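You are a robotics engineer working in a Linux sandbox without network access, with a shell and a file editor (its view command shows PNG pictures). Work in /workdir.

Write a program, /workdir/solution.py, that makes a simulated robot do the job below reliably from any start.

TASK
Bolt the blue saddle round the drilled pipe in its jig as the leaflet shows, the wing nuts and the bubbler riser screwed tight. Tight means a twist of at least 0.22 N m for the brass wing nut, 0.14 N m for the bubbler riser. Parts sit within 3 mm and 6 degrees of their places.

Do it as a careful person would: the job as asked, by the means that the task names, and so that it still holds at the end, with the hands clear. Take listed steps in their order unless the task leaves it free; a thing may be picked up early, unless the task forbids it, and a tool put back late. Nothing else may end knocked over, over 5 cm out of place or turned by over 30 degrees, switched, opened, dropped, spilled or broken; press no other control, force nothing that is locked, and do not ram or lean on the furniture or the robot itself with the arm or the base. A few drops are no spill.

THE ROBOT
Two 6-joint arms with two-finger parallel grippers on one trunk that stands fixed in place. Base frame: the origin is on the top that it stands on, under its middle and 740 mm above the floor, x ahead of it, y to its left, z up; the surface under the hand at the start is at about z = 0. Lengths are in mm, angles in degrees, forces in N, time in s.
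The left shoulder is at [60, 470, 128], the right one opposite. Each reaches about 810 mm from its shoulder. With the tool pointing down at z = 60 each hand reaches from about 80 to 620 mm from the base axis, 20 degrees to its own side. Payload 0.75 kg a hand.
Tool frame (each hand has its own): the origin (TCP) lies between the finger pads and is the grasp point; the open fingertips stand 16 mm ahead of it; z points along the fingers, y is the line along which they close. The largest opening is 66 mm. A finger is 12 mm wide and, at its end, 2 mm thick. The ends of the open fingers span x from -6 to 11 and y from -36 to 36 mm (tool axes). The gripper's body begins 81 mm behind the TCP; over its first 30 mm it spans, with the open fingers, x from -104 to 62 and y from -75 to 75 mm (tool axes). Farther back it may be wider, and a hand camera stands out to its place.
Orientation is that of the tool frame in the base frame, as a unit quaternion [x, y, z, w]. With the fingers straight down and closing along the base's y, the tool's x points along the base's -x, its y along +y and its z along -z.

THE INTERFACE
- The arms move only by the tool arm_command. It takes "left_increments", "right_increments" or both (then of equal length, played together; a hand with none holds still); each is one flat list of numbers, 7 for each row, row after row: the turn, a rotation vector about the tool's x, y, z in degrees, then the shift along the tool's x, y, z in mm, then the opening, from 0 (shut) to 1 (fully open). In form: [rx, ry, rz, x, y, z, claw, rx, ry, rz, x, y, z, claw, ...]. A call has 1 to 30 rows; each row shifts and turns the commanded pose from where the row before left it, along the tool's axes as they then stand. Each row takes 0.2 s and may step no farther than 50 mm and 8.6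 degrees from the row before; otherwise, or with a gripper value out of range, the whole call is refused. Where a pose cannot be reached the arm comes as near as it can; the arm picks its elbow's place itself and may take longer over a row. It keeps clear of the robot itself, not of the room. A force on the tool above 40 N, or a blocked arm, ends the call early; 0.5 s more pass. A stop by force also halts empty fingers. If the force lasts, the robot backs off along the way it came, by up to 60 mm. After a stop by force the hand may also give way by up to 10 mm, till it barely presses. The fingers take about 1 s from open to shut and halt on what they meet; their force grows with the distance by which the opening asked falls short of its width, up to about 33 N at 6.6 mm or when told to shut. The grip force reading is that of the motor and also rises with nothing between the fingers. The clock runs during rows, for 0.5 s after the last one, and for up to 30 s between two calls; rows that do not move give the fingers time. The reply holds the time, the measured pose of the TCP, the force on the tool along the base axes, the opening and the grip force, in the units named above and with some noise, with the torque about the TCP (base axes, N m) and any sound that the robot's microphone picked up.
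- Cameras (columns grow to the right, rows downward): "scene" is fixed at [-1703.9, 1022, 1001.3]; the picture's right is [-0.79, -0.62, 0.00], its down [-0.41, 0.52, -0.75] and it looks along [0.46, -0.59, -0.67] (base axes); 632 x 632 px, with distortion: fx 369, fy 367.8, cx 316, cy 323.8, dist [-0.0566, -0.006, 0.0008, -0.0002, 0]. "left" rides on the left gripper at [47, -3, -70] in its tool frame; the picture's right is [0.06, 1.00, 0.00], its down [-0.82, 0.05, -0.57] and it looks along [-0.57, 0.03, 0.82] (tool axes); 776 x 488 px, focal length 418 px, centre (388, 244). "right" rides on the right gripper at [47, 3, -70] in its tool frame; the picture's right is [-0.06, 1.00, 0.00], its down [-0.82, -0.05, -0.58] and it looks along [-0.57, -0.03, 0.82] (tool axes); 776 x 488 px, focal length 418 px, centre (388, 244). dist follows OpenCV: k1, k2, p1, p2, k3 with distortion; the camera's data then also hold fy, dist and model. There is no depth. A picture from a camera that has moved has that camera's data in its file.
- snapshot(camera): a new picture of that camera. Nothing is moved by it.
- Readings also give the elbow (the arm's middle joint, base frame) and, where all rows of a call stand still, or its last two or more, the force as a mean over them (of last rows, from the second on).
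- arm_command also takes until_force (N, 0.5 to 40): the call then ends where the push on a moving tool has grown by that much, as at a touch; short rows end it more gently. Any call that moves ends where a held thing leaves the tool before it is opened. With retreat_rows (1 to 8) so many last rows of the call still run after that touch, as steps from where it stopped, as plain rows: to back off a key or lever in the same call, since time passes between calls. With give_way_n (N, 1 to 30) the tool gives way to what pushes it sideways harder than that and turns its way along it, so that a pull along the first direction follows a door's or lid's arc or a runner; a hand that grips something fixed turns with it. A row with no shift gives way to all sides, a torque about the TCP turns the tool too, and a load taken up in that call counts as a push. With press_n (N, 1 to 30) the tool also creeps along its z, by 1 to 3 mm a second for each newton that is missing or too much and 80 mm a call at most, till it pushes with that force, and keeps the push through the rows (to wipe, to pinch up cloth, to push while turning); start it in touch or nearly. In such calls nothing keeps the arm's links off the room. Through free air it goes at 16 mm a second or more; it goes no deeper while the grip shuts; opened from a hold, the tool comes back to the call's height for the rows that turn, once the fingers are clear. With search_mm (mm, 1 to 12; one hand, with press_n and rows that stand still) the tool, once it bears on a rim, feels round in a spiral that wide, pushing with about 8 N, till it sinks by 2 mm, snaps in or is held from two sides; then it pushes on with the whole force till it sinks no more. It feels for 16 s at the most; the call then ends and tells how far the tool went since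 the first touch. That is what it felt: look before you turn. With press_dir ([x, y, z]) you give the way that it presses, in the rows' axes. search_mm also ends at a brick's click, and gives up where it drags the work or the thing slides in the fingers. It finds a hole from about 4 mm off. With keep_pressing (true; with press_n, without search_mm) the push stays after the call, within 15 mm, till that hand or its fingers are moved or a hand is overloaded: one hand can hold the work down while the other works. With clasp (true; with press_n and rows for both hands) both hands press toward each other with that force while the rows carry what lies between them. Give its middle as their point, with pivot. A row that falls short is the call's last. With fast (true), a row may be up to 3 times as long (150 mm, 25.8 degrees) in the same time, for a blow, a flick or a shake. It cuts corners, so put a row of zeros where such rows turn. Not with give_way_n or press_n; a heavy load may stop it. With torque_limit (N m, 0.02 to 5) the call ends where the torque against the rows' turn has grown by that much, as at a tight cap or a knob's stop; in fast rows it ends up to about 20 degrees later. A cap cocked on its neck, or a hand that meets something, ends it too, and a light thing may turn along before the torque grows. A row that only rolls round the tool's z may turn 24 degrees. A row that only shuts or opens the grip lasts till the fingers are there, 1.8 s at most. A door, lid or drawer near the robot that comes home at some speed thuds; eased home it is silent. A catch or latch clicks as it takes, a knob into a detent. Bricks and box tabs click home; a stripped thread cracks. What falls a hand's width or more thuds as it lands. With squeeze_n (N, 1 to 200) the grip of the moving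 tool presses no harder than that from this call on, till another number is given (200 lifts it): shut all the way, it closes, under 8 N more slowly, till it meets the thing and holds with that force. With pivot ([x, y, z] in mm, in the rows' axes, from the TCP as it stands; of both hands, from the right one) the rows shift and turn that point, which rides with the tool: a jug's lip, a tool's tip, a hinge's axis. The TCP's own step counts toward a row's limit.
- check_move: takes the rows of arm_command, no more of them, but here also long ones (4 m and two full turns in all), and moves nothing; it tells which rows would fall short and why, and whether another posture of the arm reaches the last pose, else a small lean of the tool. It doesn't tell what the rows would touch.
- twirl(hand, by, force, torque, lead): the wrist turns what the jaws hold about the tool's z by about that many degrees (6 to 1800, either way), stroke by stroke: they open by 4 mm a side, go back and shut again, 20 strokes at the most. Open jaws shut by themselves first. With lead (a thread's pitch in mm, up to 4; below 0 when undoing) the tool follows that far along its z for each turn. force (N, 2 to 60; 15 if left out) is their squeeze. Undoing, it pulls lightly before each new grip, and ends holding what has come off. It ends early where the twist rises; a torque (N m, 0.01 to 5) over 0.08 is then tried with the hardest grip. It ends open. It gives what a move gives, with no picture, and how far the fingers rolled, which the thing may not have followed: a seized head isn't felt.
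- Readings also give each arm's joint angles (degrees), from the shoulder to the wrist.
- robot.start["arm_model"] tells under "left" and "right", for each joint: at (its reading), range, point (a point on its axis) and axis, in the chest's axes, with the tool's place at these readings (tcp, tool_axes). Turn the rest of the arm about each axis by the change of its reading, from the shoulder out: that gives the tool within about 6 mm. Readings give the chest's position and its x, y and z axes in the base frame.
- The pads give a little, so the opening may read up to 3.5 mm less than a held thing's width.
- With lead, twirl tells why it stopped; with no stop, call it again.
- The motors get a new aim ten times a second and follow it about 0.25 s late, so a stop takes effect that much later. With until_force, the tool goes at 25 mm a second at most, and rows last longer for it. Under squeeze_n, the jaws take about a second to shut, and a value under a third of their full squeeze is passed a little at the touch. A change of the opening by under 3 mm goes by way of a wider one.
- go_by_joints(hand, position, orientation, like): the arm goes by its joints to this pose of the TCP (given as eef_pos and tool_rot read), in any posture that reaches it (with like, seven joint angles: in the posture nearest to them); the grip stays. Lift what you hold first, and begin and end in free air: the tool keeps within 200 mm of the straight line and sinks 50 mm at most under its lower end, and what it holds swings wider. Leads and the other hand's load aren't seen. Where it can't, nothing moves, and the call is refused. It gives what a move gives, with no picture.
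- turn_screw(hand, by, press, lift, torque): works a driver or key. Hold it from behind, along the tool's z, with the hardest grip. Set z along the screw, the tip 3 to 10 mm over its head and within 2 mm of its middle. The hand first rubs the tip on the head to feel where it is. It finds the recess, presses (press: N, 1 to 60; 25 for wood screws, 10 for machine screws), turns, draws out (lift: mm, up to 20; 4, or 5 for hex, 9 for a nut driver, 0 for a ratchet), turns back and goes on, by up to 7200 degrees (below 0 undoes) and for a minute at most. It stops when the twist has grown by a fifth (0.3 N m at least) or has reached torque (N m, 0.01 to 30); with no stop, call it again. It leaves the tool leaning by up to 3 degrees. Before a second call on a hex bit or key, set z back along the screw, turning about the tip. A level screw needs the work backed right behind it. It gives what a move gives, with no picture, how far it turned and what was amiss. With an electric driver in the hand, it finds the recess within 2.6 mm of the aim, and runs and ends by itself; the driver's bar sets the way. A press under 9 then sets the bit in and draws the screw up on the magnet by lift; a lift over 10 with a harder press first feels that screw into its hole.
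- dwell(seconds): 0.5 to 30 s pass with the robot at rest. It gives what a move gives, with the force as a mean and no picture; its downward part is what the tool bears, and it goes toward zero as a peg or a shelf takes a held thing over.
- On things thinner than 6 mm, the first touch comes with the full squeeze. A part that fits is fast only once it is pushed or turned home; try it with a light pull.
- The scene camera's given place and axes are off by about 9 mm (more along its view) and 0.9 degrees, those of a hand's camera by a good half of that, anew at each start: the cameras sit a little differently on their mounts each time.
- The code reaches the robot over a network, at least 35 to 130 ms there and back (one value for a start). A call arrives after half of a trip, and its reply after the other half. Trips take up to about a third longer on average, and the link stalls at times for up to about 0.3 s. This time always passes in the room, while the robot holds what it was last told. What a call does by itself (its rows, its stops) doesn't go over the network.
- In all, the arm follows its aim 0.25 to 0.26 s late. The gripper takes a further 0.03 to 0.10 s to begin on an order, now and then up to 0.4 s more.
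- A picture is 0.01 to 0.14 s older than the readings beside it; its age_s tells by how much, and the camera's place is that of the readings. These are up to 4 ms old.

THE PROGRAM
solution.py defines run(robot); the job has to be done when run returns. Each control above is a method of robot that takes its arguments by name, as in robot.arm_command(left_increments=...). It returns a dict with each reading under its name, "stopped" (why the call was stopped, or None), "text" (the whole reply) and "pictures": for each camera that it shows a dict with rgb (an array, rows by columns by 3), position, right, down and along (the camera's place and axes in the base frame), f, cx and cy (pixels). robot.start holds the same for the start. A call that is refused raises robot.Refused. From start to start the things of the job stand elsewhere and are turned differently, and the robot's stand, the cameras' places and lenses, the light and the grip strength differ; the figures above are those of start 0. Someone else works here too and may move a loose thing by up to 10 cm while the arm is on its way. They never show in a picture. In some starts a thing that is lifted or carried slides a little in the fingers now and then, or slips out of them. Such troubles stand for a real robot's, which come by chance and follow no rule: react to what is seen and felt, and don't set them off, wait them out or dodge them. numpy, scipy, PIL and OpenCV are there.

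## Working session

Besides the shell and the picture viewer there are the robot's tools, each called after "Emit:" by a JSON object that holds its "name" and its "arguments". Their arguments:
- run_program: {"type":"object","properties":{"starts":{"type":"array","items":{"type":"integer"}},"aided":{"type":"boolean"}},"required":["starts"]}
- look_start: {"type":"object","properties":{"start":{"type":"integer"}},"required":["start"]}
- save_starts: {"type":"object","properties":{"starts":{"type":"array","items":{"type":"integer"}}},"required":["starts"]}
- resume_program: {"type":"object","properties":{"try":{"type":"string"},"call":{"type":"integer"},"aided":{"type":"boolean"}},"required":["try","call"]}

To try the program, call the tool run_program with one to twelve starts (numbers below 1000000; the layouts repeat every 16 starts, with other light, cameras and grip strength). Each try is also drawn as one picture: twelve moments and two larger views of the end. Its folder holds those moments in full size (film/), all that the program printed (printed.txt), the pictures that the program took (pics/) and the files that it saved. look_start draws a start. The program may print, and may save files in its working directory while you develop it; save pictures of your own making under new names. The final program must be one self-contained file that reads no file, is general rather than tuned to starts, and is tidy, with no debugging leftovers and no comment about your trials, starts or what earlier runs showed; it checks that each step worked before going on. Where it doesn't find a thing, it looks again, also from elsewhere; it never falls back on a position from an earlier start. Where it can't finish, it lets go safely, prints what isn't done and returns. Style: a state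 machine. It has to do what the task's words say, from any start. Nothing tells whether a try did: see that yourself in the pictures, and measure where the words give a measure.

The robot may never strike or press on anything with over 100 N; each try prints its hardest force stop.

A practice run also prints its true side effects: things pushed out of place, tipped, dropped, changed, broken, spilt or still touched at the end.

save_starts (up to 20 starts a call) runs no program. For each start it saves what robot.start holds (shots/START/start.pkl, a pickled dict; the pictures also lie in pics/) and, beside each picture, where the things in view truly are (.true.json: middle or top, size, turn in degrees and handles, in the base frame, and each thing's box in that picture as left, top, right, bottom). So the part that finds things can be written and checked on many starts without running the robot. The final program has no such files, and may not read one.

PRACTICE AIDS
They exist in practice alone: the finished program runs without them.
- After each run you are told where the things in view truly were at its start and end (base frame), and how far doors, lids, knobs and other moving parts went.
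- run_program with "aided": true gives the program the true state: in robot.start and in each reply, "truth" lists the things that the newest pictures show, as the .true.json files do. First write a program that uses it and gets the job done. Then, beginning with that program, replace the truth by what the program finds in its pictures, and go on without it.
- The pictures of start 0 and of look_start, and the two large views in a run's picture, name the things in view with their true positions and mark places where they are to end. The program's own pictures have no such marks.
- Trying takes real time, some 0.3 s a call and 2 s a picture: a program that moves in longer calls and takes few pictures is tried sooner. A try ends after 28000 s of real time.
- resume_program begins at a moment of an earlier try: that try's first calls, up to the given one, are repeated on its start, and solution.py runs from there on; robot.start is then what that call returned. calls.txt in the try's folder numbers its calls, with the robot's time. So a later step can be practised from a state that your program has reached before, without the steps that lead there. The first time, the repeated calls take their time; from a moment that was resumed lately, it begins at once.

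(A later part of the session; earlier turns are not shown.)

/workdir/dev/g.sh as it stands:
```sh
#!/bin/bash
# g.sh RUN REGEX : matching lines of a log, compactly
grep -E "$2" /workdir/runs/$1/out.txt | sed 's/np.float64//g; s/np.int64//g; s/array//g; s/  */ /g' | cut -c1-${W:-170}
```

Emit:
{"name": "run_program", "arguments": {"starts": [61,68,51,55,44,50,47], "aided": true}}

```text
start 61: the program ran to its end; ended at 912 s after 587 calls; force stops 0; side effects: none; picture: runs/033_start61/film.png
truly, at the start (base frame, mm): lower saddle half middle [128.0, -268.0, 10.0], turned -168.0 degrees; drilled pipe middle [408.0, -306.0, 25.0], turned -90.0 degrees; saddle outlet middle [406.0, -535.0, 22.0], turned -118.0 degrees; saddle bolt middle [376.0, -136.0, 15.0], turned -160.0 degrees; saddle washer middle [395.0, 3.0, 17.0], turned -94.0 degrees; saddle bolt middle [369.0, -84.0, 15.0], turned -154.0 degrees; saddle washer middle [449.0, -1.0, 17.0], turned -94.0 degrees; brass wing nut middle [304.0, -465.0, 12.0], turned -24.0 degrees; brass wing nut middle [473.0, -435.0, 12.0], turned -158.0 degrees; bubbler riser middle [201.0, -535.0, 44.0], turned 116.0 degrees; green valve bonnet middle [350.0, 550.0, 29.0], turned -90.0 degrees; pipe rest middle [407.0, -306.0, 11.0], turned -90.0 degrees; valve leaflet middle [629.0, 360.0, 133.0], turned -90.0 degrees; saddle leaflet middle [612.0, -326.0, 133.0], turned -90.0 degrees; torn diaphragm middle [440.0, 230.0, 16.0], turned -90.0 degrees; test gauge middle [245.0, -700.0, 44.0], turned -90.0 degrees
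truly, at the end (base frame, mm): drilled pipe middle [300.0, -289.0, 48.0], turned -89.0 degrees; saddle outlet middle [300.0, -290.0, 72.0], turned -89.0 degrees; brass wing nut middle [260.0, -290.0, 68.0], turned 168.0 degrees; bubbler riser middle [299.0, -290.0, 127.0], turned 71.0 degrees; green valve bonnet middle [350.0, 550.0, 29.0], turned -90.0 degrees; valve leaflet middle [629.0, 360.0, 133.0], turned -90.0 degrees; saddle leaflet middle [612.0, -326.0, 133.0], turned -90.0 degrees; torn diaphragm middle [440.0, 230.0, 16.0], turned -90.0 degrees; washer board middle [449.0, -1.0, 8.0], turned -94.0 degrees
>> finish None 911.3
Done: the saddle is bolted round the pipe; the wing nuts and the riser are tight.
 cpu 129

start 68: the program ran to its end; ended at 1781 s after 1082 calls; force stops 0; side effects: none; picture: runs/033_start68/film.png
truly, at the start (base frame, mm): lower saddle half middle [152.0, -136.0, 10.0], turned -28.0 degrees; drilled pipe middle [420.0, -174.0, 25.0], turned -91.0 degrees; saddle outlet middle [509.0, -514.0, 22.0], turned -5.0 degrees; saddle bolt middle [357.0, -440.0, 15.0], turned -18.0 degrees; bubbler riser middle [359.0, -493.0, 44.0], turned -151.0 degrees; torn diaphragm middle [440.0, 330.0, 16.0], turned -90.0 degrees; green valve bonnet middle [350.0, 650.0, 29.0], turned -90.0 degrees; valve leaflet middle [629.0, 460.0, 133.0], turned -90.0 degrees; tray middle [380.0, 225.0, 12.0], turned -90.0 degrees; new diaphragm middle [270.0, 245.0, 16.0], turned -90.0 degrees; test gauge middle [245.0, -600.0, 44.0], turned -90.0 degrees; pipe rest middle [419.0, -174.0, 11.0], turned -91.0 degrees; washer board middle [352.0, 119.0, 8.0], turned -87.0 degrees; pump parts board middle [160.0, -600.0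, 10.0], turned -90.0 degrees
truly, at the end (base frame, mm): drilled pipe middle [301.0, -189.0, 48.0], turned -90.0 degrees; saddle outlet middle [301.0, -190.0, 72.0], turned 90.0 degrees; saddle bolt middle [260.0, -190.0, 52.0], turned 81.0 degrees; saddle washer middle [261.0, -190.0, 56.0], turned 121.0 degrees; brass wing nut middle [260.0, -190.0, 68.0], turned 161.0 degrees; bubbler riser middle [300.0, -190.0, 127.0], turned 60.0 degrees; torn diaphragm middle [440.0, 330.0, 16.0], turned -90.0 degrees; green valve bonnet middle [350.0, 650.0, 29.0], turned -90.0 degrees; valve leaflet middle [629.0, 460.0, 133.0], turned -90.0 degrees; pipe rest middle [420.0, -174.0, 11.0], turned -91.0 degrees; tray middle [380.0, 225.0, 12.0], turned -90.0 degrees; new diaphragm middle [270.0, 245.0, 16.0], turned -90.0 degrees; saddle leaflet middle [607.0, -117.0, 133.0], turned -87.0 degrees; washer board middle [352.0, 119.0, 8.0], turned -87.0 degrees
>> finish None 1780.2
Done: the saddle is bolted round the pipe; the wing nuts and the riser are tight.
 cpu 439

start 51: the program ran to its end; ended at 1247 s after 754 calls; force stops 0; side effects: none; picture: runs/033_start51/film.png
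truly, at the start (base frame, mm): lower saddle half middle [181.0, -78.0, 10.0], turned -146.0 degrees; drilled pipe middle [430.0, -212.0, 25.0], turned -90.0 degrees; saddle outlet middle [471.0, -483.0, 22.0], turned 173.0 degrees; saddle bolt middle [380.0, -56.0, 15.0], turned -34.0 degrees; brass wing nut middle [425.0, -370.0, 12.0], turned -131.0 degrees; brass wing nut middle [326.0, -433.0, 12.0], turned -179.0 degrees; bubbler riser middle [154.0, -176.0, 44.0], turned 144.0 degrees; valve leaflet middle [629.0, 460.0, 133.0], turned -90.0 degrees; torn diaphragm middle [440.0, 330.0, 16.0], turned -90.0 degrees; green valve bonnet middle [350.0, 650.0, 29.0], turned -90.0 degrees; pipe rest middle [429.0, -212.0, 11.0], turned -90.0 degrees; test gauge middle [245.0, -600.0, 44.0], turned -90.0 degrees; tray middle [380.0, 225.0, 12.0], turned -90.0 degrees; pump parts board middle [160.0, -600.0, 10.0], turned -90.0 degrees
truly, at the end (base frame, mm): drilled pipe middle [300.0, -191.0, 48.0], turned -90.0 degrees; saddle outlet middle [300.0, -190.0, 72.0], turned -90.0 degrees; saddle washer middle [260.0, -189.0, 56.0], turned 134.0 degrees; saddle bolt middle [260.0, -190.0, 51.0], turned -96.0 degrees; brass wing nut middle [260.0, -190.0, 69.0], turned 133.0 degrees; bubbler riser middle [300.0, -190.0, 127.0], turned -91.0 degrees; valve leaflet middle [629.0, 460.0, 133.0], turned -90.0 degrees; pipe rest middle [428.0, -212.0, 11.0], turned -90.0 degrees; torn diaphragm middle [440.0, 330.0, 16.0], turned -90.0 degrees; green valve bonnet middle [350.0, 650.0, 29.0], turned -90.0 degrees; tray middle [380.0, 225.0, 12.0], turned -90.0 degrees; saddle leaflet middle [595.0, -53.0, 133.0], turned -83.0 degrees; washer board middle [364.0,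 70.0, 8.0], turned -102.0 degrees
>> finish None 1245.5
Done: the saddle is bolted round the pipe; the wing nuts and the riser are tight.
 cpu 211

start 55: the program ran to its end; ended at 1042 s after 673 calls; force stops 0; side effects: none; picture: runs/033_start55/film.png
truly, at the start (base frame, mm): lower saddle half middle [87.0, -248.0, 10.0], turned 23.0 degrees; drilled pipe middle [393.0, -198.0, 25.0], turned -91.0 degrees; saddle outlet middle [204.0, -435.0, 22.0], turned -122.0 degrees; saddle bolt middle [326.0, -80.0, 15.0], turned -86.0 degrees; brass wing nut middle [307.0, -425.0, 12.0], turned 136.0 degrees; bubbler riser middle [323.0, -316.0, 44.0], turned 13.0 degrees; valve leaflet middle [579.0, 410.0, 133.0], turned -90.0 degrees; green valve bonnet middle [300.0, 600.0, 29.0], turned -90.0 degrees; torn diaphragm middle [390.0, 280.0, 16.0], turned -90.0 degrees; saddle leaflet middle [568.0, -362.0, 133.0], turned -88.0 degrees; tray middle [330.0, 175.0, 12.0], turned -90.0 degrees; pipe rest middle [392.0, -198.0, 11.0], turned -91.0 degrees; test gauge middle [195.0, -650.0, 44.0], turned -90.0 degrees
truly, at the end (base frame, mm): drilled pipe middle [250.0, -240.0, 49.0], turned -90.0 degrees; saddle outlet middle [250.0, -240.0, 73.0], turned -90.0 degrees; saddle bolt middle [210.0, -240.0, 51.0], turned -96.0 degrees; saddle washer middle [210.0, -240.0, 56.0], turned -146.0 degrees; brass wing nut middle [209.0, -240.0, 69.0], turned -42.0 degrees; bubbler riser middle [249.0, -240.0, 128.0], turned -170.0 degrees; valve leaflet middle [579.0, 410.0, 133.0], turned -90.0 degrees; green valve bonnet middle [300.0, 600.0, 29.0], turned -90.0 degrees; torn diaphragm middle [390.0, 280.0, 16.0], turned -90.0 degrees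; pipe rest middle [392.0, -198.0, 11.0], turned -91.0 degrees; tray middle [330.0, 175.0, 12.0], turned -90.0 degrees; washer board middle [306.0, 15.0, 8.0], turned -55.0 degrees; saddle leaflet middle [568.0, -362.0, 133.0], turned -88.0 degrees
>> finish None 1040.8
Done: the saddle is bolted round the pipe; the wing nuts and the riser are tight.
 cpu 160

start 44: the program ran to its end; ended at 946 s after 642 calls; force stops 0; side effects: none; picture: runs/033_start44/film.png
truly, at the start (base frame, mm): lower saddle half middle [104.0, -205.0, 10.0], turned -161.0 degrees; drilled pipe middle [361.0, -274.0, 25.0], turned -76.0 degrees; orange grommet middle [335.0, -108.0, 11.0], turned 40.0 degrees; saddle outlet middle [277.0, -520.0, 22.0], turned 77.0 degrees; brass wing nut middle [410.0, -544.0, 12.0], turned 61.0 degrees; bubbler riser middle [190.0, -378.0, 44.0], turned 67.0 degrees; valve leaflet middle [579.0, 410.0, 133.0], turned -90.0 degrees; pipe rest middle [360.0, -274.0, 11.0], turned -76.0 degrees; green valve bonnet middle [300.0, 600.0, 29.0], turned -90.0 degrees; saddle leaflet middle [546.0, -252.0, 133.0], turned -86.0 degrees; torn diaphragm middle [390.0, 280.0, 16.0], turned -90.0 degrees; tray middle [330.0, 175.0, 12.0], turned -90.0 degrees; test gauge middle [195.0, -650.0, 44.0], turned -90.0 degrees; new diaphragm middle [220.0, 195.0, 16.0], turned -90.0 degrees; washer board middle [204.0, -44.0, 8.0], turned -107.0 degrees
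truly, at the end (base frame, mm): drilled pipe middle [251.0, -240.0, 48.0], turned -90.0 degrees; saddle outlet middle [250.0, -239.0, 72.0], turned -90.0 degrees; saddle washer middle [210.0, -240.0, 55.0], turned -154.0 degrees; saddle bolt middle [210.0, -240.0, 52.0], turned -39.0 degrees; brass wing nut middle [210.0, -240.0, 68.0], turned -45.0 degrees; bubbler riser middle [250.0, -239.0, 127.0], turned -115.0 degrees; valve leaflet middle [579.0, 410.0, 133.0], turned -90.0 degrees; pipe rest middle [362.0, -274.0, 11.0], turned -76.0 degrees; green valve bonnet middle [300.0, 600.0, 29.0], turned -90.0 degrees; torn diaphragm middle [390.0, 280.0, 16.0], turned -90.0 degrees; washer board middle [204.0, -44.0, 8.0], turned -107.0 degrees; saddle leaflet middle [546.0, -252.0, 133.0], turned -86.0 degrees; tray middle [330.0, 175.0, 12.0], turned -90.0 degrees; new diaphragm middle [220.0, 195.0, 16.0], turned -90.0 degrees
>> finish None 944.8
Done: the saddle is bolted round the pipe; the wing nuts and the riser are tight.
 cpu 137

start 50: the program ran to its end; ended at 890 s after 569 calls; force stops 0; side effects: none; picture: runs/033_start50/film.png
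truly, at the start (base frame, mm): lower saddle half middle [182.0, 92.0, 10.0], turned 134.0 degrees; drilled pipe middle [429.0, -124.0, 25.0], turned -97.0 degrees; saddle outlet middle [140.0, -306.0, 22.0], turned 106.0 degrees; saddle bolt middle [384.0, 15.0, 15.0], turned -9.0 degrees; saddle bolt middle [450.0, -327.0, 15.0], turned 166.0 degrees; brass wing nut middle [498.0, -419.0, 12.0], turned -3.0 degrees; brass wing nut middle [358.0, -414.0, 12.0], turned 123.0 degrees; bubbler riser middle [228.0, -453.0, 44.0], turned -104.0 degrees; valve leaflet middle [629.0, 460.0, 133.0], turned -90.0 degrees; torn diaphragm middle [440.0, 330.0, 16.0], turned -90.0 degrees; green valve bonnet middle [350.0, 650.0, 29.0], turned -90.0 degrees; pipe rest middle [428.0, -124.0, 11.0], turned -97.0 degrees; tray middle [380.0, 225.0, 12.0], turned -90.0 degrees; new diaphragm middle [270.0, 245.0, 16.0], turned -90.0 degrees; saddle leaflet middle [608.0, -164.0, 133.0], turned -90.0 degrees; test gauge middle [245.0, -600.0, 44.0], turned -90.0 degrees
truly, at the end (base frame, mm): drilled pipe middle [301.0, -190.0, 48.0], turned -90.0 degrees; saddle outlet middle [301.0, -191.0, 72.0], turned 90.0 degrees; saddle bolt middle [260.0, -190.0, 52.0], turned -39.0 degrees; saddle washer middle [260.0, -191.0, 56.0], turned 154.0 degrees; brass wing nut middle [260.0, -190.0, 68.0], turned -5.0 degrees; bubbler riser middle [300.0, -190.0, 127.0], turned 95.0 degrees; valve leaflet middle [629.0, 460.0, 133.0], turned -90.0 degrees; torn diaphragm middle [440.0, 330.0, 16.0], turned -90.0 degrees; green valve bonnet middle [350.0, 650.0, 29.0], turned -90.0 degrees; pipe rest middle [428.0, -124.0, 11.0], turned -97.0 degrees; tray middle [380.0, 225.0, 12.0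], turned -90.0 degrees; new diaphragm middle [270.0, 245.0, 16.0], turned -90.0 degrees; saddle leaflet middle [608.0, -164.0, 133.0], turned -90.0 degrees; washer board middle [338.0, 113.0, 8.0], turned -92.0 degrees
>> finish None 889.5
Done: the saddle is bolted round the pipe; the wing nuts and the riser are tight.
 cpu 110

start 47: the program ran to its end; ended at 1293 s after 1042 calls; force stops 1, the hardest at 55 N; side effects: none; picture: runs/033_start47/film.png
truly, at the start (base frame, mm): lower saddle half middle [185.0, -60.0, 10.0], turned 86.0 degrees; drilled pipe middle [407.0, -201.0, 25.0], turned -78.0 degrees; saddle outlet middle [166.0, -189.0, 22.0], turned 87.0 degrees; brass wing nut middle [315.0, -474.0, 12.0], turned -101.0 degrees; bubbler riser middle [321.0, -383.0, 44.0], turned 34.0 degrees; torn diaphragm middle [440.0, 330.0, 16.0], turned -90.0 degrees; green valve bonnet middle [350.0, 650.0, 29.0], turned -90.0 degrees; valve leaflet middle [629.0, 460.0, 133.0], turned -90.0 degrees; test gauge middle [245.0, -600.0, 44.0], turned -90.0 degrees; tray middle [380.0, 225.0, 12.0], turned -90.0 degrees; new diaphragm middle [270.0, 245.0, 16.0], turned -90.0 degrees; pump parts board middle [160.0, -600.0, 10.0], turned -90.0 degrees; pipe rest middle [406.0, -201.0, 11.0], turned -78.0 degrees
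truly, at the end (base frame, mm): drilled pipe middle [300.0, -191.0, 48.0], turned -90.0 degrees; saddle outlet middle [299.0, -190.0, 72.0], turned 90.0 degrees; bubbler riser middle [321.0, -383.0, 44.0], turned 34.0 degrees; pipe rest middle [408.0, -201.0, 11.0], turned -78.0 degrees; torn diaphragm middle [440.0, 330.0, 16.0], turned -90.0 degrees; green valve bonnet middle [350.0, 650.0, 29.0], turned -90.0 degrees; valve leaflet middle [629.0, 460.0, 133.0], turned -90.0 degrees; washer board middle [251.0, 86.0, 8.0], turned -85.0 degrees; tray middle [380.0, 225.0, 12.0], turned -90.0 degrees; new diaphragm middle [270.0, 245.0, 16.0], turned -90.0 degrees; saddle leaflet middle [613.0, -173.0, 133.0], turned -88.0 degrees
>> give_up wing nut 1290.0
Not done: wing nut, wing nut, bubbler riser - the pipe does not lie true
 cpu 228
```

```bash
cd /workdir && for s in 61 68 51 55 44 50 47; do echo == $s; W=200 dev/g.sh 033_start$s 'TROUBLE|Not done|^ *rest | roll |CRASH' | cut -c1-130; done
```

```text
== 61
 roll -0.15288953558458473 0.6554183970116583 [([300.0, -289.0, 48.0], -90.0, 0, [31.0, 65.0])]
 roll -3.09845144032537 0.7289825634869089 [([300.0, -289.0, 48.0], -90.0, 4, [30.0, 66.0])]
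 roll -1.8636724765508674 0.7289825634869089 [([301.0, -290.0, 48.0], -90.0, 3, [30.0, 65.0])]
== 68
TROUBLE the bolt sits badly
TROUBLE the bolt is not in the hand
 rest [ 404.29 -394.15 10.39 17.12 -107.03 52.15] 102.80147659590432
 rest [ 409.24 -405.44 7.44 -117.69 -29.67 103.92] 96.8021809349699
 rest [ 409.27 -405.26 7.04 -116.61 -30.69 104.74] 96.00589914806777
TROUBLE the bolt can't be gripped where it lies
TROUBLE the lower saddle half is not where it was
 roll 1.7057252172752726 1.3467333327097606 [([301.0, -189.0, 48.0], -90.0, 2, [31.0, 65.0])]
 roll 3.522001935809101 1.3606298693130157 [([301.0, -189.0, 48.0], -90.0, 3, [30.0, 66.0])]
TROUBLE the pipe does not lie true
 roll -0.46610915367168815 1.2928911368775218 [([300.0, -189.0, 48.0], -90.0, 0, [31.0, 65.0])]
 rest [ 481.39 -448.11 1.42 15.73 -0.7 -179.26] 10.039698087868294
 roll -1.0742936232173435 1.2928911368775218 [([300.0, -189.0, 48.0], -90.0, 1, [31.0, 65.0])]
== 51
 roll -5.1866365624792365 -1.3593161269283485 [([300.0, -190.0, 48.0], -90.0, 6, [30.0, 66.0])]
TROUBLE the pipe does not lie true
 roll -0.9049486767174244 -0.9095924793087704 [([299.0, -190.0, 48.0], -90.0, 1, [31.0, 65.0])]
TROUBLE the grommet is not where it was
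 roll -4.327593827695942 -0.5649394888391726 [([299.0, -191.0, 48.0], -90.0, 5, [30.0, 66.0])]
TROUBLE the pipe does not lie true
TROUBLE the grommet sits badly
 roll -0.5621870019715445 -0.5637115050394641 [([299.0, -191.0, 48.0], -90.0, 0, [31.0, 65.0])]
 rest [ 357.51 -507.56 15.4 67.7 118.65 -77.41] 116.98735218952005
 rest [ 365.49 -516.76 5.2 -65.39 -33.11 114.24] 60.0293694471089
 roll -1.5430760722376888 -0.5584585933849269 [([299.0, -191.0, 48.0], -90.0, 1, [31.0, 65.0])]
 roll -1.272816188394927 -0.5584585933849269 [([300.0, -191.0, 48.0], -90.0, 1, [31.0, 65.0])]
== 55
 roll -4.994786693080222 -1.2771974440093175 [([250.0, -241.0, 48.0], -90.0, 5, [30.0, 66.0])]
TROUBLE the pipe does not lie true
 roll -0.6571328556904277 -1.2914494705565005 [([250.0, -241.0, 48.0], -90.0, 0, [31.0, 65.0])]
 roll -0.5827913575248758 -1.2915442751301498 [([250.0, -241.0, 48.0], -90.0, 0, [31.0, 65.0])]
TROUBLE the wing nut is not where it was
 roll -0.8257999772913465 -1.2915442751301498 [([250.0, -240.0, 48.0], -90.0, 1, [31.0, 65.0])]
== 44
TROUBLE the lower saddle half is not in the hand
 roll 0.3751935866239222 0.2981715500264386 [([251.0, -238.0, 48.0], -90.0, 0, [31.0, 65.0])]
 roll 0.23919266924852423 0.2947114677103002 [([251.0, -240.0, 48.0], -90.0, 0, [31.0, 65.0])]
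 roll -0.02965575580899582 0.2947114677103002 [([251.0, -240.0, 48.0], -90.0, 1, [31.0, 65.0])]
== 50
 roll -13.175963408897815 0.29483285133756 [([300.0, -189.0, 48.0], -90.0, 13, [28.0, 68.0])]
TROUBLE the pipe does not lie true
 roll -0.11949682594676148 0.9429331132823222 [([301.0, -189.0, 48.0], -90.0, 1, [31.0, 65.0])]
 roll 2.906077451843778 0.9439868159273317 [([301.0, -189.0, 48.0], -90.0, 2, [31.0, 65.0])]
 roll 1.5617980778777678 0.9439868159273317 [([301.0, -189.0, 48.0], -90.0, 1, [31.0, 65.0])]
== 47
 roll 5.384816545639694 -1.0212974289241856 [([301.0, -191.0, 48.0], -90.0, 5, [30.0, 66.0])]
TROUBLE the pipe does not lie true
 roll 0.48384400616811973 -0.5641420195526621 [([300.0, -190.0, 48.0], -90.0, 0, [31.0, 65.0])]
 roll 1.6040477963424635 -1.0092493641358544 [([300.0, -191.0, 48.0], -90.0, 2, [31.0, 65.0])]
TROUBLE the arm was stopped
 rest [ 439.23 -502.53 9.95 94.2 -17.42 -59.77] 89.99999999999996
TROUBLE the wing nut does not go in
 rest [ 439.28 -503.07 0.52 0.24 -3.67 -0.02] 3.673093411017645
TROUBLE the wing nut does not go in
 rest [ 297.05 -507.54 0. 0. 0. 44.69] 5.263014220319208e-06
TROUBLE the wing nut does not go in
 rest [ 297.05 -507.54 0. 0. 0. -0.14] 7.871404088081626e-06
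 roll 5.356820604113395 -1.0092493641358544 [([301.0, -191.0, 48.0], -90.0, 6, [30.0, 66.0])]
TROUBLE the pipe does not lie true
Not done: wing nut, wing nut, bubbler riser - the pipe does not lie true
```

```bash
cd /workdir && W=230 dev/g.sh 033_start47 '.' | awk '/choose washer/{f=1} f' | grep -v 'seated bolt\|seated saddle\|^>> choose' | cut -c1-230 | head -150
```

```text
== choose washer @ call 322 shot 71
>> fetch washer 389.1
 grip washer 5.9 (([0. , 0. , 0.9]), ([ 2.5, 0. , 14. ]), ((285), (12), (0), (0)))
 pick 16 True 0.76 0.98 [ 0.24 -0.16 0.49 -0.04 0.02 0.63]
 pick 2 True 0.81 0.96 [-0. 0.04 0.49 -0.04 0.1 1.14]
 settled [ 0.96 -0.07 -0.33 0.17 -0.25 0.33]
 shut 18.4 32.8 [ 0.56 -0.47 -0.62 0.07 -0.17 0.18]
 load 0.6 18.4 [-1.12 -0.02 0.1 0.25 2.2 2.74]
>> fit washer 404.9
 load 0.67 18.4 [-0.07 0.06 -0.35 0.05 -0.13 0.44]
 load 0.72 18.4 [ 0.04 -0.11 -0.49 0.41 -1.58 0.7 ]
 gate 11.8 (0, 0) [-0. 0.] jig 0 [ 0.14 0.68 14.67 0.31 -0.17 0.4 ]
 at [ 0.04 0.21 9.4 -0.12 0.35 0.35] [-2.5, -1.8, 0.9]
 at [-0.84 -0.26 5.81 -0.47 0.72 0.39] [-1.5, -2.3, 1.4]
 at [-0.13 -0.06 5.01 -0.47 0.72 0.39] [-0.2, -0.5, 0.7]
 load 0.64 18.4 [-0.01 0.23 -0.25 0.48 -0.36 0.57]
>> check washer 427.7
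 seated washer 0.73 0.89 [ 0.14 1.43 0.73 0.87 0.05 -0.01] [40.24 0.44 55.13 0.87 -0.19 29.79] [([340.0, -189.0, 56.0], -39.0, 1, [55.0, 58.0])]
== choose washer @ call 354 shot 78
>> fetch washer 427.7
 grip washer 3.3 (([0. , 0. , 0.9]), ([ 2.5, 0. , 12.5]), ((300), (12), (0), (0)))
 pick 16 True 0.77 0.97 [ 0.1 0.37 -0.08 -0.01 -0. -0.91]
 pick 2 True 0.8 0.96 [ 0. -0.04 0.33 -0.06 -0.08 1.17]
 settled [-0.07 0.5 -0.81 0.1 0.09 0.16]
 shut 18.8 32.9 [-0.15 0.3 -0.62 0.2 0.04 0.09]
 load 0.57 18.8 [-1.53 0.1 0.18 -0.14 1.92 0.39]
>> fit washer 444.6
 load 0.69 18.8 [-0.2 -0.13 -0.2 -0.19 0.69 0.63]
 load 0.73 18.8 [-0.06 0.23 -0.03 -0. -0.06 -1.17]
 gate 11.8 (0, 0) [ 0. -0.] jig 0.9431133244572014 [ 0.47 -0.03 14.03 0.13 -0.06 -0. ]
 at [ 0.63 -0.32 11.05 -0.3 0.11 -0.05] [-1.6, -3.8, 6.7]
 at [ 1.84 -0.03 9.55 -0.71 0.03 0.03] [-1.9, -1.6, 10.3]
 load 0.77 18.6 [-0.03 0.01 -0.67 -0.05 -1.35 0.06]
 gate 11.8 (0, 0) [ 0. -0.] jig 0.9483253828116825 [ 0.05 -0.18 13.91 -0.07 -0.12 -0.02]
 at [ 0.73 -0. 10.14 -0.53 -0.08 -0.33] [-2.1, -2.0, 4.8]
 at [ 0.76 0.37 9.76 -0.8 0.17 -0.21] [-2.1, -4.4, 8.3]
 load 0.7 18.6 [-0.1 -0.04 0.21 -0.18 0.95 0.08]
 gate 11.8 (0.8, 0) [ 0. -0.] jig 0.9244810895573708 [ 0.87 0.32 13.85 0.22 0.25 -0.29]
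 at [ 1.91 0.09 9.95 -0.21 0.17 -0.12] [-0.5, -2.2, 3.3]
 at [ 2.28 -0.19 9.46 -0.57 0.19 -0.14] [-1.3, -2.5, 7.4]
 load 0.7 18.6 [-0.04 -0.01 0.08 -0.08 0.09 -0.1 ]
 gate 11.8 (-0.8, 0) [ 0. -0.] jig 0.9363882078064812 [-0.75 0.51 14.43 0.29 -0.09 -0.07]
 at [-0.83 -0.56 9.37 -0.46 0.21 -0.05] [-1.5, -2.5, 5.7]
 at [-0.82 -0.61 8.1 -0.82 0.49 -0.3 ] [-0.9, -1.2, 7.3]
 at [-0.2 -0.46 7. -0.98 0.42 -0.2 ] [-2.6, -3.3, 11.8]
 at [ 0.14 0.16 5.63 -1.41 0.6 -0.24] [-3.5, -4.8, 16.0]
 slid? 0.25 0.36 [ 0.13 -0.08 0.62 -0.87 30.23 1.61]
 load 0.36 18.1 [ 0.13 -0.08 0.62 -0.87 30.23 1.61]
 slid? 0.25 0.36 [-7.43 0.35 -1.7 0.76 40.16 -2. ]
 load 0.36 18.1 [-7.43 0.35 -1.7 0.76 40.16 -2. ]
 gate 11.8 (0, 0.8) [-0. -0.] jig 0.5585613792531946 [ 0.07 1.62 14.53 0.25 -0.46 -0.05]
 at [ 0.75 2.06 13.74 0.08 -0.6 0.12] [-7.6, -14.3, 23.1]
 at [ 1.82 2.68 11.97 0.07 -0.73 -0.05] [-10.4, -19.2, 28.9]
 slid? 0.15 0.59 [ 0.49 -1.01 4.19 -1.12 40.2 4.29]
 load 0.59 18.2 [ 0.49 -1.01 4.19 -1.12 40.2 4.29]
 ! 429 stopped in row 22 (right hand): the force on the tool passed its limit at 55 N (the readings are from after the stop); the commanded pose is now the measured one ["right joints allow a turn about the tool's z of: [140.0, -2
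TROUBLE the arm was stopped
>> recover washer 520.6
>> set_down washer 522.2
 rest [ 439.23 -502.53 9.95 94.2 -17.42 -59.77] 89.99999999999996
 load 0.6 18.2 [ 0.09 0.07 0.28 0.02 2.11 -0.53]
== choose washer @ call 440 shot 90
>> review washer 538.0
>> check washer 538.0
 seated washer 0.0 0.0 [ 0. 0. 0. -0. 0. -0.] [40.24 0.44 55.13 0.87 -0.19 29.79] [([451.0, -503.0, 1.0], -174.0, 0, [0.0, 2.0])]
 seated washer 0.93 0.93 [ 0.67 -1.27 0.23 -3.06 -2.96 -30.24] [40.89 -0.85 55.36 -2.93 -2.4 -0.43] [([341.0, -190.0, 57.0], -40.0, 2, [56.0, 58.0])]
== choose washer @ call 447 shot 93
>> fetch washer 547.0
>> find washer 547.0
 hint washer [ 448.15 -497.04 -0.54 -0.02 0.05 2.1 ] 0 0.92 0.65
 found washer [(([ 447.76, -497.13, -0.26, -0.1 , 0.01, -1.94]), 0, (0.86))]
>> fetch washer 572.2
 grip washer 5.9 (([0. , 0. , 0.9]), ([ 2.5, 0. , 15.5]), ((30), (0), (0), (0)))
 pick 16 True 0.9 0.96 [ 0.04 0.01 -0.81 -0.01 0.14 0.47]
 pick 2 True 0.84 0.85 [ 0.08 -0.14 -0.11 -0.09 0.03 -0.32]
 settled [-0.3 -0.25 -0.58 -0.24 0.42 0.18]
 shut 18.7 33.3 [ 0.39 -0.76 -0.69 -0.35 0.39 0.07]
 load 0.7 18.7 [-0.67 0.26 -0.26 0.45 -5.65 -0.22]
>> fit washer 584.4
 load 0.76 18.7 [-0.15 -0.2 -0.25 -0.52 5.37 0.4 ]
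 load 0.77 18.7 [ 0.01 -0.02 -0.06 -0.27 0.4 0.11]
 gate 11.8 (0, 0) [-0. -0.] jig 0.7377207313310188 [ 0.2 -0.04 13.08 0.16 -0.01 -0.11]
 at [-0.21 -0.74 8.31 -0.59 0.34 -0.12] [0.1, 0.0, 1.2]
 at [ 0.02 -1.32 4.24 -0.98 0.62 -0.25] [-0.2, -0.2, 2.0]
 load 0.67 18.7 [-0.02 -0.03 -0.01 0. 0.41 0.24]
>> check washer 604.0
 seated washer 0.82 0.82 [-1.22 0.04 -0.77 0.15 -0.38 -0.01] [-40.89 -0.44 53.63 0.2 -0.36 -15.6 ] [([260.0, -190.0, 55.0], 179.0, 1, [54.0, 56.0]), ([340.0, -190.0, 57.0], -40.0, 1, [55.0, 58.0])]
== choose wing nut @ call 490 shot 106
>> fetch wing nut 604.0
 grip wing nut 3.5 (([0., 0., 6.]), ([ 2.5, 0. , 13. ]), ((0), (12), (0), (0)))
 pick 16 True 0.78 0.86 [ 0.14 0.46 0.1 -0.11 -0.1 -0.24]
 pick 2 True 0.83 0.83 [-0.03 0.03 0.26 0.04 0.02 0.37]
 settled [-0.42 0.07 -0.23 -0.42 0.31 -0.5 ]
 shut 13.4 33.0 [-0.52 -0.14 -0.53 -0.59 0.32 -0.5 ]
 load 0.77 13.4 [-1.54 -0.07 -0.14 0.35 -0.05 0.56]
>> fit wing nut 618.5
 load 0.8 13.4 [-0.01 0.25 -0.22 -0.7 -0.04 -0.11]
 load 0.73 13.4 [ 0.01 0.08 -0.14 -0.29 -0.13 -0.05]
 gate 10 (0, 0) [ 0. -0.] jig 0.8134644651291423 [-0.22 0.38 11.75 -0.14 0.26 -0.4 ]
 at [ 0.99 1.48 9.45 -0.01 0.04 -0.3 ] [-2.1, -1.6, 6.0]
 at [ 1.35 1.66 9.25 -0.14 0.14 -0.31] [-1.9, -2.3, 8.3]
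 load 0.75 13.4 [ 0.03 0.02 0.05 -0.01 0.05 -0.03]
 gate 10 (0, 0) [ 0. -0.] jig 0.8149325753308662 [ 0.06 0.24 11.34 0.11 0.02 -0.26]
 at [-0.11 -0.23 9.73 -0.16 0.2 -0.17] [-1.3, -0.5, 4.4]
 at [ 0.43 0.26 9.53 -0.15 0.09 -0.17] [-2.8, -1.6, 8.6]
 load 0.76 13.4 [ 0.08 0.02 -0.04 -0.02 0.23 -0.03]
 gate 10 (0.8, 0) [ 0. -0.] jig 0.8125347810779002 [ 1.05 0.06 11.69 0.17 -0.2 -0.35]
 at [ 1.77 0.18 9.78 -0.07 0. -0.62] [0.0, -1.5, 4.6]
 at [ 1.77 0.53 9.67 -0.19 -0.01 -0.63] [-2.3, -2.8, 6.0]
 load 0.78 13.4 [-0. -0. -0.03 0. -0.07 0.05]
 gate 10 (-0.8, 0) [ 0. -0.] jig 0.7691831631229515 [-0.71 -0.26 12.21 0.14 -0.26 -0.05]
 at [-0.96 -0.83 9.62 -0.16 0.16 -0.08] [0.0, -0.4, 4.9]
 at [-0.46 -0.32 9.42 -0.16 0.16 -0.08] [-1.7, -3.2, 8.2]
 load 0.78 13.4 [0.04 0.01 0.01 0.03 0.06 0.01]
 gate 10 (0, 0.8) [ 0. -0.] jig 0.7289108959982906 [-0.03 1.21 12.21 0.05 -0.2 -0.07]
 at [ 0.36 0.87 10.01 -0.09 -0.13 0.04] [-1.0, -2.4, 4.7]
 at [ 0.55 1.03 9.8 -0.2 -0.14 0.03] [-2.8, -3.3, 8.3]
 load 0.79 13.4 [ 0.03 0.02 -0.01 -0.08 0.18 0.01]
 gate 10 (0, -0.8) [ 0. -0.] jig 0.7747218406501607 [ 0.18 -0.37 11.42 0.03 -0.28 -0.11]
 at [-0.77 -0.17 9.55 -0.03 0.18 -0.34] [-1.5, -2.1, 5.2]
 at [-0.37 0.28 9.45 0.09 0.19 -0.31] [-2.9, -2.4, 7.2]
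 load 0.78 13.4 [-0.05 0. -0. 0. -0.23 -0.02]
 gate 10 (1.4, 0) [ 0. -0.] jig 0.7692780915813341 [ 1.92 -0. 12. 0.01 -0.28 -0.32]
 at [ 1.51 0.35 9.71 -0.15 0.03 -0.44] [-1.3, -1.4, 2.7]
 at [ 1.57 0.37 9.62 -0.17 0.15 -0.44] [-1.9, -2.5, 5.7]
 load 0.78 13.4 [-0. 0. 0.02 -0.03 -0.02 -0.01]
 gate 10 (-1.4, 0) [ 0. -0.] jig 0.763154056282492 [-1.21 0.38 11.49 -0.12 0.06 0.03]
 at [-1.14 0.04 9.79 -0.26 0.14 0.13] [-1.7, -2.9, 4.7]
 at [-0.34 0.51 9.58 -0.37 0.13 0.12] [-2.9, -3.0, 7.8]
TROUBLE the wing nut does not go in
>> recover wing nut 709.9
>> set_down wing nut 712.2
 rest [ 439.28 -503.07 0.52 0.24 -3.67 -0.02] 3.673093411017645
 load 0.76 13.4 [-0.1 -0.08 0.11 0.27 -0.35 0.17]
== choose wing nut @ call 598 shot 119
>> review wing nut 723.9
>> check washer 723.9
 seated washer 0.0 0.0 [ 0. 0. 0. -0. -0. 0.] [-40.89 -0.44 53.63 0.2 -0.36 -15.6 ] []
 seated washer 0.92 0.92 [ 0.29 0.08 -0.71 -2.38 -0.87 15.35] [-40.59 -0.37 52.92 -2.01 -1.48 -0.24] [([260.0, -190.0, 55.0], 179.0, 1, [53.0, 56.0])]
== choose wing nut @ call 605 shot 122
>> fetch wing nut 733.1
>> find wing nut 733.1
 hint wing nut [ 439.9 -503.75 -0.3 -0.03 0. 0.03] 0 0.85 0.64
 found wing nut [(([ 439.88, -503.69, -0.26, -0.08, -0.07, -0.12]), 0, (0.81))]
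>> fetch wing nut 758.7
 grip wing nut 2.0 (([0., 0., 6.]), ([ 2.5, 0. , 13. ]), ((0), (-12), (0), (0)))
 pick 16 True 0.73 0.75 [-0.12 -0.08 0.12 -0.08 -0.13 -0.15]
 pick 2 True 0.69 0.69 [ 0.07 -0.08 -0. -0.41 0.25 0.28]
 settled [-0.06 -0.5 0.56 0.15 0.32 -0.33]
 shut 13.2 33.5 [ 0.04 -0.5 0.56 0.15 0.33 -0.42]
```

```bash
cd /workdir; ls; ls runs | tail -20; wc -l src/*
```

```text
dev
keep
pics
runs
shots
solution.py
src
start0
v
030_start35
030_start38
030_start39
030_start43
030_start49
030_start58
031_start45
031_start48
031_start52
031_start54
031_start56
031_start85
032_start52
033_start44
033_start47
033_start50
033_start51
033_start55
033_start61
033_start68
   125 src/a_geom.py
   109 src/b_mesh.py
   204 src/c_view.py
    26 src/d_kin.py
   261 src/e_arm.py
    82 src/f_models.py
    91 src/g_calib.py
   242 src/h_kinds.py
   242 src/i_find.py
   142 src/j_room.py
   450 src/k_hand.py
   280 src/z_job.py
  2254 total
```

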